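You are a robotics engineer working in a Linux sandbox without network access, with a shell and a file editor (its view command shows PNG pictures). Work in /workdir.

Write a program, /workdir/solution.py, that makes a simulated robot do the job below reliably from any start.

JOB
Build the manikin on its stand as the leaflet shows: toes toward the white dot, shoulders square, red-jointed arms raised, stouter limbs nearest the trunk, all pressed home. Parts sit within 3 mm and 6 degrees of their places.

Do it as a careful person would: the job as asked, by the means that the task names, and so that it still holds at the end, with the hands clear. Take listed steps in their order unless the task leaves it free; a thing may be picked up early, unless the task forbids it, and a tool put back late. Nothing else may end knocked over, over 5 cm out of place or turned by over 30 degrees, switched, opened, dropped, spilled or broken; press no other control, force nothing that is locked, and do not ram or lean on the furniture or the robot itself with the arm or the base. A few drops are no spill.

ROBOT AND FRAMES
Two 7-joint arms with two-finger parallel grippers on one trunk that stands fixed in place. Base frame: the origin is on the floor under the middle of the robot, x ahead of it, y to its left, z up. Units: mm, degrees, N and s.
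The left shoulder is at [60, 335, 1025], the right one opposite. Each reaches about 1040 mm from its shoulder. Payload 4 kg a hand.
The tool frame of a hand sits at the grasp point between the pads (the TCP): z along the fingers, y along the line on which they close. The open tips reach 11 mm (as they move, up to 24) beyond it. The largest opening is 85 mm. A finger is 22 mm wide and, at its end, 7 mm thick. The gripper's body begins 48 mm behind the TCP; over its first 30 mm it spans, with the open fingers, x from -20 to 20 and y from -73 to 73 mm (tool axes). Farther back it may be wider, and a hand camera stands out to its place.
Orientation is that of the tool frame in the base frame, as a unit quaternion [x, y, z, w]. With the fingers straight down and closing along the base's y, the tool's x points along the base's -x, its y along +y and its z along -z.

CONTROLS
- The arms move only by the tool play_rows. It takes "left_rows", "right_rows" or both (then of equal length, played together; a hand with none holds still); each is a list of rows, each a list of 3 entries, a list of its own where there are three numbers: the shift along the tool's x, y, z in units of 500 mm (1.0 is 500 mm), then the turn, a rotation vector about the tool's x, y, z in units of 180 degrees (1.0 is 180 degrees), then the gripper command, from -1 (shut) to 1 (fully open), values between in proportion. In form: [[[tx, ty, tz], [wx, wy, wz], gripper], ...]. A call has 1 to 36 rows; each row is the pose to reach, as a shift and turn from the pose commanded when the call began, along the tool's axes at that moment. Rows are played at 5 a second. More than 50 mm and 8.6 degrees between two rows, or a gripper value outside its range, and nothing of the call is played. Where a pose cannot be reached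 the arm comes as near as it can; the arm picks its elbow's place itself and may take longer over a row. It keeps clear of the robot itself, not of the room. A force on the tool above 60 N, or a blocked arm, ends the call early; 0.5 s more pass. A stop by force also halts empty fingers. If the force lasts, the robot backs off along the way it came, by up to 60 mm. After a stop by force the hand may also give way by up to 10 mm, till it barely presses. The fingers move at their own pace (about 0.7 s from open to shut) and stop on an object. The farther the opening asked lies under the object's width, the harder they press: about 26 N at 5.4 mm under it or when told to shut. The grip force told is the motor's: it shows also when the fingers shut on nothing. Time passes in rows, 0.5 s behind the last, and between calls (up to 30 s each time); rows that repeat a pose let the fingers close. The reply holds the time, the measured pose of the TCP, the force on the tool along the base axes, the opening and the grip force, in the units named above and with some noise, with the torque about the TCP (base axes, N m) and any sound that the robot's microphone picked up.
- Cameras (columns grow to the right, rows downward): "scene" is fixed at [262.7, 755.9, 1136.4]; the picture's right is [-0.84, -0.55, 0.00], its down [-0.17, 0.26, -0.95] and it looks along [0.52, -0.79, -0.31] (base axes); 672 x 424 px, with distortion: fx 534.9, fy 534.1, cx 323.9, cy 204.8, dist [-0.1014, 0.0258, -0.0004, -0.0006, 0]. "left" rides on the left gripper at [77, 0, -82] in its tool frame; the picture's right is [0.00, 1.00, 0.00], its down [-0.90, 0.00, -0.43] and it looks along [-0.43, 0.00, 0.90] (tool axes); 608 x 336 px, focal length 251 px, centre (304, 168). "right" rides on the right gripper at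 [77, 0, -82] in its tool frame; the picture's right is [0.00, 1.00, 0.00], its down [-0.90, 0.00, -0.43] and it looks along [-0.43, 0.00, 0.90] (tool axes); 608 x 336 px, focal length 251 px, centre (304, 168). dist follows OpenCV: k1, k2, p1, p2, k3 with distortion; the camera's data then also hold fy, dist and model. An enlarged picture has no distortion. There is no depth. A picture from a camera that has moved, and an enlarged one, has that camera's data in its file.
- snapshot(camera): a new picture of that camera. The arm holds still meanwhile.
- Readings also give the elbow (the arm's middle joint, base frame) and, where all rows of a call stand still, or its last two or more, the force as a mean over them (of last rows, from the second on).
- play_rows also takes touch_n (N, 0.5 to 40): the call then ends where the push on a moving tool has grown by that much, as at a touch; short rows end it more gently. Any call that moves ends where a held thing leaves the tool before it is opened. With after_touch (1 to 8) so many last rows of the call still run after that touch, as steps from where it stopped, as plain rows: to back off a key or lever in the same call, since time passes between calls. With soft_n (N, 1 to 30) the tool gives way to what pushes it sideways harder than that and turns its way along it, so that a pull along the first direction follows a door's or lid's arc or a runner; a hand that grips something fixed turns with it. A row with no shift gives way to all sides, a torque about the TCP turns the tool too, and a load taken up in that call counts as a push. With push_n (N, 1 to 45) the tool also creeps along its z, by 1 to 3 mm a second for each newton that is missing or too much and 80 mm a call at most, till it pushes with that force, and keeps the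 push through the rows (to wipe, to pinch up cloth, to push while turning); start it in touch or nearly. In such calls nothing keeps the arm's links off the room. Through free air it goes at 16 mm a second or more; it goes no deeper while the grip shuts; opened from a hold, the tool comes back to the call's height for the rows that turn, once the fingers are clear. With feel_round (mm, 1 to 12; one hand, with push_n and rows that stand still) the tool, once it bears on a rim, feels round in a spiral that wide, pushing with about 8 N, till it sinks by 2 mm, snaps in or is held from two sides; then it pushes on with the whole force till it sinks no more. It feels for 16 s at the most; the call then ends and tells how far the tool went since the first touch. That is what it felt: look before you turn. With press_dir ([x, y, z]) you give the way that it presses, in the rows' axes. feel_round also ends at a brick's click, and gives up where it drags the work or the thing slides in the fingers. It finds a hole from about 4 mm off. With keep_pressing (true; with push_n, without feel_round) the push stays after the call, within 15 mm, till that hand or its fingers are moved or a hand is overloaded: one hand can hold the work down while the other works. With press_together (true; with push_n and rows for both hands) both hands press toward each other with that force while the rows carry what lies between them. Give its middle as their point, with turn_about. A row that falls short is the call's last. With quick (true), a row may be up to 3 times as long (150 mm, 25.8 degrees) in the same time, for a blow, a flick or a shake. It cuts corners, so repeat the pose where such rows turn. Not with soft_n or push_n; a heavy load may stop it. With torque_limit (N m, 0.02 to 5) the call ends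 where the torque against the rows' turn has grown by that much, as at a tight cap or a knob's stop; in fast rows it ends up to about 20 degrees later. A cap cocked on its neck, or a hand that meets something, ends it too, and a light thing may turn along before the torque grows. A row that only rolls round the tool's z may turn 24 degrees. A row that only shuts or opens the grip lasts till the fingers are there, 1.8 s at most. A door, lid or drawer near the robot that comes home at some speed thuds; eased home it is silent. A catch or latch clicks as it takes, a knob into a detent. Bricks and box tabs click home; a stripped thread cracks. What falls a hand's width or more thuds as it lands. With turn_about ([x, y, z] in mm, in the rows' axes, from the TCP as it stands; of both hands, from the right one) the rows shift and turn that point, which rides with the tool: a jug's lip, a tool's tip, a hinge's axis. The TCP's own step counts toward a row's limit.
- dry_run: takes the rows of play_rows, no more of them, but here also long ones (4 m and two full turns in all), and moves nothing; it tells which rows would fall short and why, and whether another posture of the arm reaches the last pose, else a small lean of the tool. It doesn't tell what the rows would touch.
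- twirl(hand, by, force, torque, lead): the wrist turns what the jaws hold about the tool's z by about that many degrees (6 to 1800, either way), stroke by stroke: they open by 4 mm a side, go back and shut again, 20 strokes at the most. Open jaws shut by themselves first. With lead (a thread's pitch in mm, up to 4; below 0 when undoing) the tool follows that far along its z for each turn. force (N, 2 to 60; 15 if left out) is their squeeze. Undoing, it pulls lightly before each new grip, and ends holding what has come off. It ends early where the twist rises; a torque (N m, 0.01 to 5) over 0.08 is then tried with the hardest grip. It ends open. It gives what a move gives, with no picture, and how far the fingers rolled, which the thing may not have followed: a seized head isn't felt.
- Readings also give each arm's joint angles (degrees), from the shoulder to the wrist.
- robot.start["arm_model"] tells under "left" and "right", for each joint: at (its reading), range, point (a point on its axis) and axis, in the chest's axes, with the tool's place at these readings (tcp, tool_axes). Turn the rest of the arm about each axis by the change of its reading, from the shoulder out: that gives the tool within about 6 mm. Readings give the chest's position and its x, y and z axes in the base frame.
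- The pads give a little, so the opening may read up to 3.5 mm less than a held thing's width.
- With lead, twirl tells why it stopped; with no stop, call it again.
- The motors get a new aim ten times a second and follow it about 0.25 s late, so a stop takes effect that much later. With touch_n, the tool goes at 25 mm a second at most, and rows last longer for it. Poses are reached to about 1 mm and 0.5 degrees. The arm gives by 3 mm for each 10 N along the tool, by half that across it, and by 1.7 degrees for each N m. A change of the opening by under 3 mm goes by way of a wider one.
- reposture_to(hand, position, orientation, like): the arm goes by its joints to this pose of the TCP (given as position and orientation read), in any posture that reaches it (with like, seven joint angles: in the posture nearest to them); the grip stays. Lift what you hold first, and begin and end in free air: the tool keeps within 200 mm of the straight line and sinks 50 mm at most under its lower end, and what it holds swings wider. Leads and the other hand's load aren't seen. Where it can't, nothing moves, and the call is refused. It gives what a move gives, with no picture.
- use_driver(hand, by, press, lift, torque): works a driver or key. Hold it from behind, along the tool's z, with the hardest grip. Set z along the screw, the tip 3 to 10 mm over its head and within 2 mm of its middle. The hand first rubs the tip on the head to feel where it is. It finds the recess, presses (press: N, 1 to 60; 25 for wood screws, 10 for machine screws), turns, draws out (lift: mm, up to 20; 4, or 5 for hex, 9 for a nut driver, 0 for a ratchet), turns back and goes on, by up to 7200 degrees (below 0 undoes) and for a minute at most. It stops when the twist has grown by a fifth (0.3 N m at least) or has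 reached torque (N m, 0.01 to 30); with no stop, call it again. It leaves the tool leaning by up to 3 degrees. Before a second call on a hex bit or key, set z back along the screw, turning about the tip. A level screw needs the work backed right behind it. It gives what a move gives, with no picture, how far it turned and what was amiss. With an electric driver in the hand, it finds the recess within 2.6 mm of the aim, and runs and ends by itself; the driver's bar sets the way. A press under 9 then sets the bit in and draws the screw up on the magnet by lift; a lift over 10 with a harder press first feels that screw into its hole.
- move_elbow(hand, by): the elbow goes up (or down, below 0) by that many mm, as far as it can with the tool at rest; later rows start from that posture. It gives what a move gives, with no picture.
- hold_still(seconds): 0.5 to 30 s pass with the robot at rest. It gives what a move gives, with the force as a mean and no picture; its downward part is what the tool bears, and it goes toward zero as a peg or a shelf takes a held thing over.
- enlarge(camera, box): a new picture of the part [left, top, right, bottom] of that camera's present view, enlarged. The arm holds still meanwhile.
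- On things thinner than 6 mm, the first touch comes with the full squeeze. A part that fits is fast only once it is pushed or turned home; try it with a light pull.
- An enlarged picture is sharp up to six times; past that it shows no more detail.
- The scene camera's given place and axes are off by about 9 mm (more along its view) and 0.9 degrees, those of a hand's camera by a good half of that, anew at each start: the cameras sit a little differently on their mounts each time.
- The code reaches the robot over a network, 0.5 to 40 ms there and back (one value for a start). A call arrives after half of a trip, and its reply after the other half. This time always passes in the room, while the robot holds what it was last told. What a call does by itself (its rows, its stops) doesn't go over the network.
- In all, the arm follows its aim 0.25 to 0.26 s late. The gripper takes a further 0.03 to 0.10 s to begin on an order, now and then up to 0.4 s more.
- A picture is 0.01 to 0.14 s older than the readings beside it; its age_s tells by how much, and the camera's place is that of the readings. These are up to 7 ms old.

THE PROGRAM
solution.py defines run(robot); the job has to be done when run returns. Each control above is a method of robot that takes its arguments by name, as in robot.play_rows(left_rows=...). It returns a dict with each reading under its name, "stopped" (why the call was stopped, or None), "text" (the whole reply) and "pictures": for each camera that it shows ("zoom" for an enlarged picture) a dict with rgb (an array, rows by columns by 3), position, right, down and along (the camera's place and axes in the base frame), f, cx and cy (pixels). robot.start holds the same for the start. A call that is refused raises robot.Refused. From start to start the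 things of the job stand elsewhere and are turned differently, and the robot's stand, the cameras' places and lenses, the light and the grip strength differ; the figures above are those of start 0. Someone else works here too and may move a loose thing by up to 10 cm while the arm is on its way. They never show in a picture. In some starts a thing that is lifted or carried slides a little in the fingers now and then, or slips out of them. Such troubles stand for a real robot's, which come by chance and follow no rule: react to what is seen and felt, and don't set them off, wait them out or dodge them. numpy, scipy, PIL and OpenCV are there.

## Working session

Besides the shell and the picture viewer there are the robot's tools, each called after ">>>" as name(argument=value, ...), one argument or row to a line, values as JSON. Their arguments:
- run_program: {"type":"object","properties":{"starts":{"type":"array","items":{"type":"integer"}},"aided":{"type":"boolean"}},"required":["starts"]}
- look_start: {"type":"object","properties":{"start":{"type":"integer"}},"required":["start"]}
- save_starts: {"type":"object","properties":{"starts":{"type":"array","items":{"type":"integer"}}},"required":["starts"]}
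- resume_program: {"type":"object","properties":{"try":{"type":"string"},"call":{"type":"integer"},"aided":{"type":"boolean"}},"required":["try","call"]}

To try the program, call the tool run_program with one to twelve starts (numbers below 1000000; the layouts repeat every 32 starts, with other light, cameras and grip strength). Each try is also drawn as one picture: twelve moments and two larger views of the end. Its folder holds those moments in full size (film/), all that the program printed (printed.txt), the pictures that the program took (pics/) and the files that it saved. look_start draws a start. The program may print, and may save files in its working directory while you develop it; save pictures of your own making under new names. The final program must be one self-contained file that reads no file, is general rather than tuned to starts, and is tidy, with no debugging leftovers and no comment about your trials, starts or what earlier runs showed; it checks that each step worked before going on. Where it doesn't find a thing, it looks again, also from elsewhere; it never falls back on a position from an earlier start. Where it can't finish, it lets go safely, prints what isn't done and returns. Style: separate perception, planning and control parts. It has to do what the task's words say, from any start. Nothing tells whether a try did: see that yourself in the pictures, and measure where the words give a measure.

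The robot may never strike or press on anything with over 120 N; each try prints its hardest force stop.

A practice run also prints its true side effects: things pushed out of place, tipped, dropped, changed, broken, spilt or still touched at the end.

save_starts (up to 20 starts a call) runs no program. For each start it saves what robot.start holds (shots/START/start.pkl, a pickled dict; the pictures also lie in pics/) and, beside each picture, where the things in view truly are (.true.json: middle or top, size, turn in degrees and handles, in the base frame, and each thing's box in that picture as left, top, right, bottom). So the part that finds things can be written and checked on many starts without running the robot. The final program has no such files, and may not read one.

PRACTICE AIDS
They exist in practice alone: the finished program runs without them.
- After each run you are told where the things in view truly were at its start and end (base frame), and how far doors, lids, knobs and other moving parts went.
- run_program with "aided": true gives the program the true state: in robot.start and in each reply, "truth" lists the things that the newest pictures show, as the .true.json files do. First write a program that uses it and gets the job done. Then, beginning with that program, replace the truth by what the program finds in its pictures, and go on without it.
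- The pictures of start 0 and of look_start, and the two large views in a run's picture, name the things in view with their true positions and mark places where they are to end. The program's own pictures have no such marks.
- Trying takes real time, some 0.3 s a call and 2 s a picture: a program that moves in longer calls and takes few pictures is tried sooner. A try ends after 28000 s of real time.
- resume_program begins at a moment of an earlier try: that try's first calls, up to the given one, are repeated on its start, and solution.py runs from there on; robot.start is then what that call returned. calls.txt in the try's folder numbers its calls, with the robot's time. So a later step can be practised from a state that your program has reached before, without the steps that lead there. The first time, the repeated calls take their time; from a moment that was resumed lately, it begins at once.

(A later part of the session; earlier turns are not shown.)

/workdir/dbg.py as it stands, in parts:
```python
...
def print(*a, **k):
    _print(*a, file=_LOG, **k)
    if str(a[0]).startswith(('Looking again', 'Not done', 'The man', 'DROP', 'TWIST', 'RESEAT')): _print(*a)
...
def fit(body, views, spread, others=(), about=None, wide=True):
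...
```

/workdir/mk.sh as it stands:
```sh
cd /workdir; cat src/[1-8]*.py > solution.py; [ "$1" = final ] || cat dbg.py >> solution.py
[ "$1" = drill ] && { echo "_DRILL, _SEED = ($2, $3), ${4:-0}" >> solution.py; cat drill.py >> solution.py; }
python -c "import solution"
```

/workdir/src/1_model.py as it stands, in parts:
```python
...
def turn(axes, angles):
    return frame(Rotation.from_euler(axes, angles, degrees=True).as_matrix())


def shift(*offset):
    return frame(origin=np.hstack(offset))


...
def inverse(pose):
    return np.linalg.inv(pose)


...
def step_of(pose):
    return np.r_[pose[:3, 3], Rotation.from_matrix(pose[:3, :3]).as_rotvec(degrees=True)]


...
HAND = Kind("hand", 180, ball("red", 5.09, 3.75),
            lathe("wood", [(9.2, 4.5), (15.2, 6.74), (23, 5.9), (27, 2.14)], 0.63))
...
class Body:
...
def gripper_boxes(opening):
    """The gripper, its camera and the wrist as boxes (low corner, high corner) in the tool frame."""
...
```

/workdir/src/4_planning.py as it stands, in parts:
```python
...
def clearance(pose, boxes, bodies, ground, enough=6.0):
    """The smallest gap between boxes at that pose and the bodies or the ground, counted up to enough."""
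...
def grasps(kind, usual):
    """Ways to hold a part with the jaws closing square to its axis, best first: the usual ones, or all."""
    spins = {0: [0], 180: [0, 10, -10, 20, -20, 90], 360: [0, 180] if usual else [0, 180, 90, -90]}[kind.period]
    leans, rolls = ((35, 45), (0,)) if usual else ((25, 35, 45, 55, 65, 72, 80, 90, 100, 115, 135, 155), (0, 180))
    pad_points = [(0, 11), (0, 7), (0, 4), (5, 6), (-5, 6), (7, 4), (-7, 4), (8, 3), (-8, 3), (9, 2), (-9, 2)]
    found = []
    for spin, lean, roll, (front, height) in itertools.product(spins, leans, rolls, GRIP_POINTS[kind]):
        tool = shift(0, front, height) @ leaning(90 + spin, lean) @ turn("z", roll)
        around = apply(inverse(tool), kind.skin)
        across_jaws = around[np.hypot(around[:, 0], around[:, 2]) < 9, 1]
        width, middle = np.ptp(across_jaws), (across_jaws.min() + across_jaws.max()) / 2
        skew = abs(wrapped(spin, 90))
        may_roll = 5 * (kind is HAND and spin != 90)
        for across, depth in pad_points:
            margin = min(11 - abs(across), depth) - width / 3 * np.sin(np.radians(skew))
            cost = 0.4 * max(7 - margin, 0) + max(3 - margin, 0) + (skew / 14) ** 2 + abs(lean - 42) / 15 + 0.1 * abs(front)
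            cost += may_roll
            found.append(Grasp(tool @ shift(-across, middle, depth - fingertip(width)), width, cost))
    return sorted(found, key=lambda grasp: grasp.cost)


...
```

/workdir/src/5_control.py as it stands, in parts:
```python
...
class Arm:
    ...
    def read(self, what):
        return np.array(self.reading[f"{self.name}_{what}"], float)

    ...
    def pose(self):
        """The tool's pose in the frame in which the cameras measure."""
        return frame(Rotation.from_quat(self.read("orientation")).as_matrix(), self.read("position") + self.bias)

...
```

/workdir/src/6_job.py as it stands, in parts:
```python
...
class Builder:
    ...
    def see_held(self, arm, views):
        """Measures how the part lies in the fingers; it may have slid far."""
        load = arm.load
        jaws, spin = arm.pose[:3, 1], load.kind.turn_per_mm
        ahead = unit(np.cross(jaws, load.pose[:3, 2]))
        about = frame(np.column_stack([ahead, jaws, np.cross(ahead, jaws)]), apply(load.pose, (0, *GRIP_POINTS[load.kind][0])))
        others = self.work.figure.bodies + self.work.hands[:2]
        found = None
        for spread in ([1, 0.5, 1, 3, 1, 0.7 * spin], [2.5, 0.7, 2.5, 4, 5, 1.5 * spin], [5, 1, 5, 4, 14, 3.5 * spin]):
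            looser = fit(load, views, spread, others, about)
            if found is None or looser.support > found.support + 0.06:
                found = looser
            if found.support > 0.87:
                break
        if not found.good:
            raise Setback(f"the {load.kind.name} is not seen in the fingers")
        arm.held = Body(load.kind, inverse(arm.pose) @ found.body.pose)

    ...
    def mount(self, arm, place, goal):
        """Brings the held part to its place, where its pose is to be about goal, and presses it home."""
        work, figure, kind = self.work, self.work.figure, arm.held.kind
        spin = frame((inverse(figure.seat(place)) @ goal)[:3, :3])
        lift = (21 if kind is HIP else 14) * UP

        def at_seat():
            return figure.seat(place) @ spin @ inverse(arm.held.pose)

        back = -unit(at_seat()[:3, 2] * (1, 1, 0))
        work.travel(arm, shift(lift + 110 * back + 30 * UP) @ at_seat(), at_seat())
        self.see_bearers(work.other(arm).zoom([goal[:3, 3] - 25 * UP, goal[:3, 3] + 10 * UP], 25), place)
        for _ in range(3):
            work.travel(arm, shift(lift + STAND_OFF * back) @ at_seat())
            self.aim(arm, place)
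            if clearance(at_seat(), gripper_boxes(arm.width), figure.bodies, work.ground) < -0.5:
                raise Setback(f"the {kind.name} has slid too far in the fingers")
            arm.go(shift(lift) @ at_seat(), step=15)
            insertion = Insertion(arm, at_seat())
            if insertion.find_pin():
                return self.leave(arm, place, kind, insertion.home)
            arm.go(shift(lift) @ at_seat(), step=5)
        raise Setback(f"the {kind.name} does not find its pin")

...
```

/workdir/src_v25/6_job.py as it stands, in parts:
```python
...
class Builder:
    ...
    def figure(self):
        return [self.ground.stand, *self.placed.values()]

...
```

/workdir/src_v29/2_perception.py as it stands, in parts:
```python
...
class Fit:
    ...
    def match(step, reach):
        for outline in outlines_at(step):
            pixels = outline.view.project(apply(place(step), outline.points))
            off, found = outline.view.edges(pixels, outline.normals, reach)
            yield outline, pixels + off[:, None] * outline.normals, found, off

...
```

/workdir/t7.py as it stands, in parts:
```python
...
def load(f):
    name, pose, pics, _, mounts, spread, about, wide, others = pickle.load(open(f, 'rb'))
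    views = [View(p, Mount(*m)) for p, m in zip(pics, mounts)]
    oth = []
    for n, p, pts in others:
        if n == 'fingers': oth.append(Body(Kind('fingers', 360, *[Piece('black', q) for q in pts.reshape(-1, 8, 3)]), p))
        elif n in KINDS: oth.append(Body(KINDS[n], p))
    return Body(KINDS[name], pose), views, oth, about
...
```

```bash
cd /workdir && sed -i 's/may_roll = 5 \*/may_roll = 2 */' src/4_planning.py && sh mk.sh final && cat > t12.py <<'E'
from t7 import *
import re
for run in sorted(glob.glob('runs/029_start*')):
    prev=None
    for l in open(run+'/log.txt'):
        m=re.match(r'  fit(\d+) (see_held|see_mounted) hand',l)
        if m and (m[2]!=prev or m[2]=='see_mounted'):
            b,views,oth,about=load(f'{run}/fit{int(m[1]):03}.pkl'); sp=b.kind.turn_per_mm; out=[]
            A=shift(b.centre) if about is None else about
            for spread in (([1,.5,1,3,1,.7*sp],[2.5,.7,2.5,4,5,1.5*sp],[5,1,5,4,14,3.5*sp]) if m[2]=='see_held' else ([.8,.8,1.3,.3,.3,2*sp],)):
                r=fit(b,views,spread,oth,about); out.append(f'{step_of(inverse(A)@r.body.pose@inverse(b.pose)@A).round(1)} {r.support:.2f}')
            print(run[9:],m[1],m[2],len(r.hits),*out,flush=True)
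        m2=re.match(r'  fit(\d+) (\w+)',l)
        if m2: prev=m2[2]
E
python t12.py
```

```text
start10 107 see_held 2 [ 0.   0.8  0.7  0.  -0.4  0.7] 0.88 [ 0.   0.9  0.7 -0.3 -0.6  1.8] 0.90 [ 0.   0.9  0.8 -0.2 -0.6  1.8] 0.90
start10 108 see_mounted 2 [-1.2  0.2  1.1  0.   0.2  0.4] 0.94
start10 114 see_held 1 [-0.4  0.   0.  -0.3 -0.3 -0.4] 0.95 [-0.5  0.  -0.1 -0.2 -0.5 -0.8] 0.95 [-0.5  0.  -0.3 -0.3 -0.4 -0.6] 0.95
start10 115 see_mounted 2 [-0.9 -0.2  0.3  0.2  0.1 -1.1] 0.68
start10 131 see_mounted 0 [-0. -0. -0.  0.  0.  0.] 0.00
start10 132 see_mounted 0 [0. 0. 0. 0. 0. 0.] 0.00
start11 107 see_held 2 [-0.   0.2 -0.1 -0.5 -0.7  0.1] 0.98 [-0.2  0.2 -1.  -0.4 -1.1  0.5] 0.96 [-0.4  0.1 -2.7 -0.  -1.5  0.8] 0.77
start11 108 see_mounted 2 [-0.5  0.2  0.9 -0.   0.2  1.2] 0.95
start11 114 see_held 2 [ 0.5  0.3 -0.8 -0.  -0.3 -0.1] 0.86 [ 0.5  0.3 -0.8  0.1 -0.5 -0.7] 0.89 [ 0.5  0.3 -0.8  0.1 -0.4  0.2] 0.89
start11 117 see_mounted 2 [-0.6 -0.1  0.1 -0.1  0.2  0.6] 0.85
start11 133 see_mounted 0 [0. 0. 0. 0. 0. 0.] 0.00
start11 134 see_mounted 0 [-0. -0. -0.  0.  0. -0.] 0.00
start2 111 see_held 1 [-0.6  0.3  0.1  0.4 -0.3  0.1] 1.00 [-0.5  0.3  0.3  0.4 -0.4  0.1] 0.98 [-0.5  0.3  0.8  0.4 -0.4  0.6] 0.98
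start2 112 see_mounted 2 [-0.1 -0.1  0.7 -0.   0.2  1. ] 0.95
start2 118 see_held 2 [-0.8  0.1 -0.4  0.5 -0.1 -0.3] 0.83 [-0.8  0.1 -0.5  0.4 -0.2 -0.4] 0.87 [-0.8  0.1 -0.5  0.5 -0.2 -0.3] 0.87
start2 119 see_mounted 2 [-1.1 -0.3  0.2  0.   0.1  0.3] 0.70
start2 135 see_mounted 0 [0. 0. 0. 0. 0. 0.] 0.00
start2 136 see_mounted 0 [0. 0. 0. 0. 0. 0.] 0.00
start3 109 see_held 1 [ 0.3 -0.1 -0.2 -0.9  0.1  1.3] 0.98 [ 0.3 -0.1 -0.6 -0.7  0.1  1.9] 1.00 [ 0.2 -0.1 -1.1 -0.8 -0.1  1.7] 1.00
start3 110 see_mounted 2 [-0.2  0.2  0.6 -0.1  0.2  1.1] 0.95
start3 116 see_held 2 [ 2.4 -0.   0.   1.3 -1.1 -2.5] 0.44 [-9.7 -0.7 -1.4  0.9  4.9 -1.8] 0.20 [-14.   -1.    1.9  -0.1  -8.9  17.8] 0.18
start3 134 see_mounted 0 [-0.  0. -0.  0.  0. -0.] 0.00
start3 138 see_held 2 [ 4.   0.5 -0.2  5.6 -0.  -2.2] 0.33 [ 5.3  0.7 -1.1  4.9  5.1 -8.3] 0.36 [-15.   -0.9  -0.4  -2.1 -11.    4.2] 0.15
start3 156 see_mounted 0 [ 0.  0. -0.  0.  0.  0.] 0.00
start3 172 see_mounted 0 [ 0. -0. -0.  0.  0. -0.] 0.00
start3 178 see_held 2 [ 0.2 -0.3 -0.2  0.8 -0.5  0.4] 0.92 [ 0.1 -0.3 -1.1  0.8 -0.9  0.4] 0.90 [-0.1 -0.3 -3.3  0.7 -1.4  1.4] 0.71
start3 179 see_mounted 2 [-0.2  0.1  0.4 -0.1  0.2  0.9] 0.94
start3 195 see_mounted 0 [ 0.  0. -0.  0.  0. -0.] 0.00
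start3 196 see_mounted 0 [ 0.  0.  0.  0.  0. -0.] 0.00
start4 105 see_held 2 [-0.1 -0.1 -0.1 -0.4 -0.3 -0.3] 0.98 [-0.2 -0.1 -0.7 -0.3 -0.5 -0.5] 0.98 [-0.3 -0.2 -2.2  0.2 -0.8 -0.4] 0.78
start4 106 see_mounted 2 [ 0.1 -0.2  0.5 -0.1  0.3  1.8] 0.72
start4 112 see_held 1 [-0.1  0.   0.1  0.6 -0.   1. ] 0.96 [-0.1 -0.   0.2  0.8 -0.1  1. ] 0.96 [-0.1  0.   0.3  0.7  0.   1.2] 0.96
start4 113 see_mounted 2 [-0.6 -0.2  0.6  0.   0.2  0. ] 0.96
start4 129 see_mounted 0 [ 0.  0.  0.  0.  0. -0.] 0.00
start4 130 see_mounted 0 [ 0. -0.  0.  0.  0. -0.] 0.00
start5 118 see_held 1 [  0.7  -0.2   0.3   1.3  -1.5 -10.6] 0.81 [  1.   -0.2   0.3   1.3  -0.4 -23.7] 1.00 [  1.   -0.2   0.7   1.2  -0.2 -24.5] 1.00
start5 121 see_mounted 2 [ -0.9   0.4   0.5  -0.2   0.3 -11.9] 0.95
start5 127 see_held 2 [-0.2 -0.3  0.2  0.3  0.  -1.1] 0.71 [-0.2 -0.4  0.2  0.3  0.  -1.5] 0.71 [-0.2 -0.4  0.2  0.4 -0.  -1.4] 0.71
start5 128 see_mounted 2 [-0.7 -0.3  0.4 -0.   0.2  1. ] 0.79
start5 144 see_mounted 0 [ 0.  0.  0.  0.  0. -0.] 0.00
start5 145 see_mounted 0 [0. 0. 0. 0. 0. 0.] 0.00
start6 107 see_held 1 [-0.4  0.   0.   0.6 -0.4 -0.1] 0.96 [-0.5 -0.  -0.5  0.6 -0.6  0.1] 0.96 [-0.5 -0.  -0.3  0.6 -0.6 -0. ] 0.96
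start6 108 see_mounted 2 [-1.  -0.1  0.7 -0.   0.1  1. ] 0.96
start6 114 see_held 2 [ 0.2 -0.3 -0.3 -0.3 -0.9  0.3] 0.93 [ 0.2 -0.4 -0.3 -0.3 -1.3 -0.3] 0.93 [ 0.2 -0.4 -0.3 -0.3 -1.3 -0.4] 0.91
start6 115 see_mounted 2 [-0.6 -0.2  0.9  0.   0.  -0.5] 0.95
start6 131 see_mounted 0 [-0.  0.  0.  0.  0.  0.] 0.00
start6 132 see_mounted 0 [-0. -0.  0.  0.  0.  0.] 0.00
start9 135 see_held 2 [ 0.7 -0.1 -1.2 -0.9 -1.5  9.4] 0.96 [ 0.7 -0.1 -1.2 -0.6 -2.2 15.8] 0.92 [ 0.7 -0.1 -1.2 -0.6 -2.1 16.2] 0.96
start9 136 see_mounted 2 [-0.5 -0.4  0.6  0.   0.2 15.1] 0.95
start9 142 see_held 2 [ 0.8  0.2 -0.2  0.2  0.7  4.7] 0.89 [ 1.   0.2 -0.1 -0.4  2.3  2.6] 0.93 [ 1.1  0.2 -0.2 -0.4  2.5  1. ] 0.91
start9 143 see_mounted 2 [-0.6 -0.4  0.7  0.1  0.3 -3.2] 0.82
start9 159 see_mounted 0 [-0. -0.  0.  0.  0.  0.] 0.00
start9 160 see_mounted 0 [ 0. -0.  0.  0.  0. -0.] 0.00
```

```bash
cd /workdir && python - <<'E'
import cv2,numpy as np
fs=['runs/029_start3/fit116.jpg','runs/029_start3/fit138.jpg']
ims=[cv2.imread(f) for f in fs]; W=max(i.shape[1] for i in ims)
cv2.imwrite('v/a.png',np.vstack([np.pad(i,((0,0),(0,W-i.shape[1]),(0,0))) for i in ims]))
E
grep -A12 "fit112 " runs/029_start3/log.txt | cut -c1-170
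```

```text
  fit112 see_loose hand [ 0.22 -0.21  0.01 -0.    0.   -0.41] 1.00 [(120, 100)] at [ 662.33 -252.61  748.91] tilt 0.0
  fingers right 0 13.0 32.9 [ 0.08  0.27 -0.06] [ -32.   71.  -60.  119.  141.   54. -106.] 634.0
  fit113 see_bearers forearm [-0.06 -0.7   0.01 -0.    0.    0.  ] 0.92 [(115, 92)] at [743.66 -81.75 967.91] tilt 0.0
  fit114 see_bearers forearm [0.52 0.79 0.   0.   0.   0.  ] 0.92 [(60, 91)] at [744.18 -80.96 967.9 ] tilt 0.0
  fit115 register forearm [-0.56 -0.39  0.34 -0.    0.    0.  ] 0.92 [(144, 92)] at [743.61 -81.36 968.24] tilt 0.0
  fit116 see_held hand [ 2.06 -0.2  -0.29  0.25 -0.55 -0.12] 0.39 [(41, 19), (13, 100)] at [ 714.99  -81.31 1012.28] tilt 0.5
  fit117 see_held hand [-9.63 -0.83 -0.92  1.29  4.85 -0.65] 0.23 [(26, 69), (81, 8)] at [ 728.19  -80.96 1011.71] tilt 5.0
  fit118 see_held hand [-15.49  -1.89  -2.22   5.8   -9.9    6.84] 0.14 [(47, 42), (106, 1)] at [ 730.06  -81.29 1010.67] tilt 11.3
SETBACK the hand is not seen in the fingers
  fit119 <genexpr> stand [-0.79 -0.48  0.   -0.    0.    0.13] 0.99 [(359, 97), (392, 99)] at [743.51 -54.93 757.9 ] tilt 0.0
  id [ 568. -298.  762.] 0 None
  id [ 553. -299.  762.] 0 None
  fit120 see_mounted foot [-0.43  0.38  0.76 -0.01 -0.    0.08] 0.98 [(61, 96), (82, 98)] at [743.12 -67.04 758.65] tilt 0.0
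```

View /workdir/v/a.png

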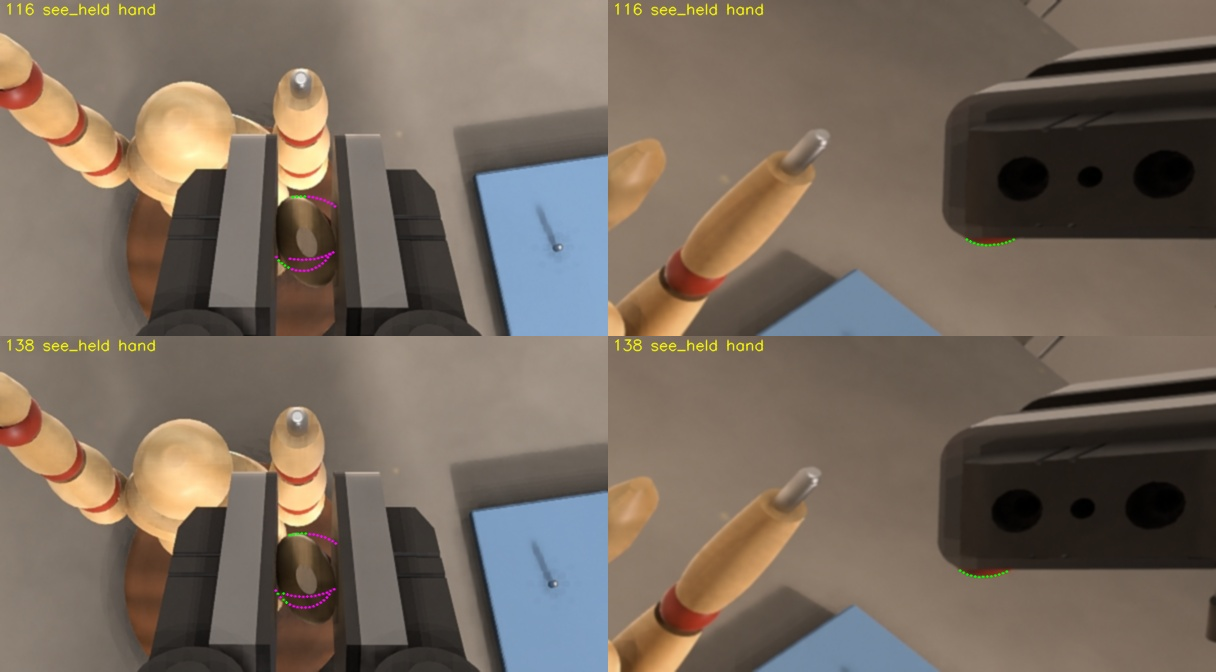

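```bash
cd /workdir && python - <<'E'
def sub(f, a, b):
    s = open(f).read(); assert s.count(a) == 1, (f, a, s.count(a)); open(f, 'w').write(s.replace(a, b))
J='src/6_job.py'
sub(J,'''        for spread in ([1, 0.5, 1, 3, 1, 0.7 * spin], [2.5, 0.7, 2.5, 4, 5, 1.5 * spin], [5, 1, 5, 4, 14, 3.5 * spin]):
            looser = fit(load, views, spread, others, about)
''','''        tries = [(0, [1, 0.5, 1, 3, 1, spin]), (0, [2.5, 0.7, 2.5, 4, 5, 2 * spin]), (0, [5, 1, 5, 4, 14, 3 * spin])]
        tries += [(roll, [2, 0.7, 2, 3, 3, 2 * spin]) for roll in (-60, 60) if load.kind is HAND]
        for roll, spread in tries:
            looser = fit(Body(load.kind, load.pose @ turn("z", roll)), views, spread, others, about)
''')
sub(J,'''            if clearance(at_seat(), gripper_boxes(arm.width), figure.bodies, work.ground) < -0.5:
''','''            turned = np.linalg.norm(step_of(inverse(arm.pose) @ at_seat())[3:])
            if turned > 30 or clearance(at_seat(), gripper_boxes(arm.width), figure.bodies, work.ground) < -0.5:
''')
E
sh mk.sh drill 0.3 0.4 1
```

```text
(no output)
```

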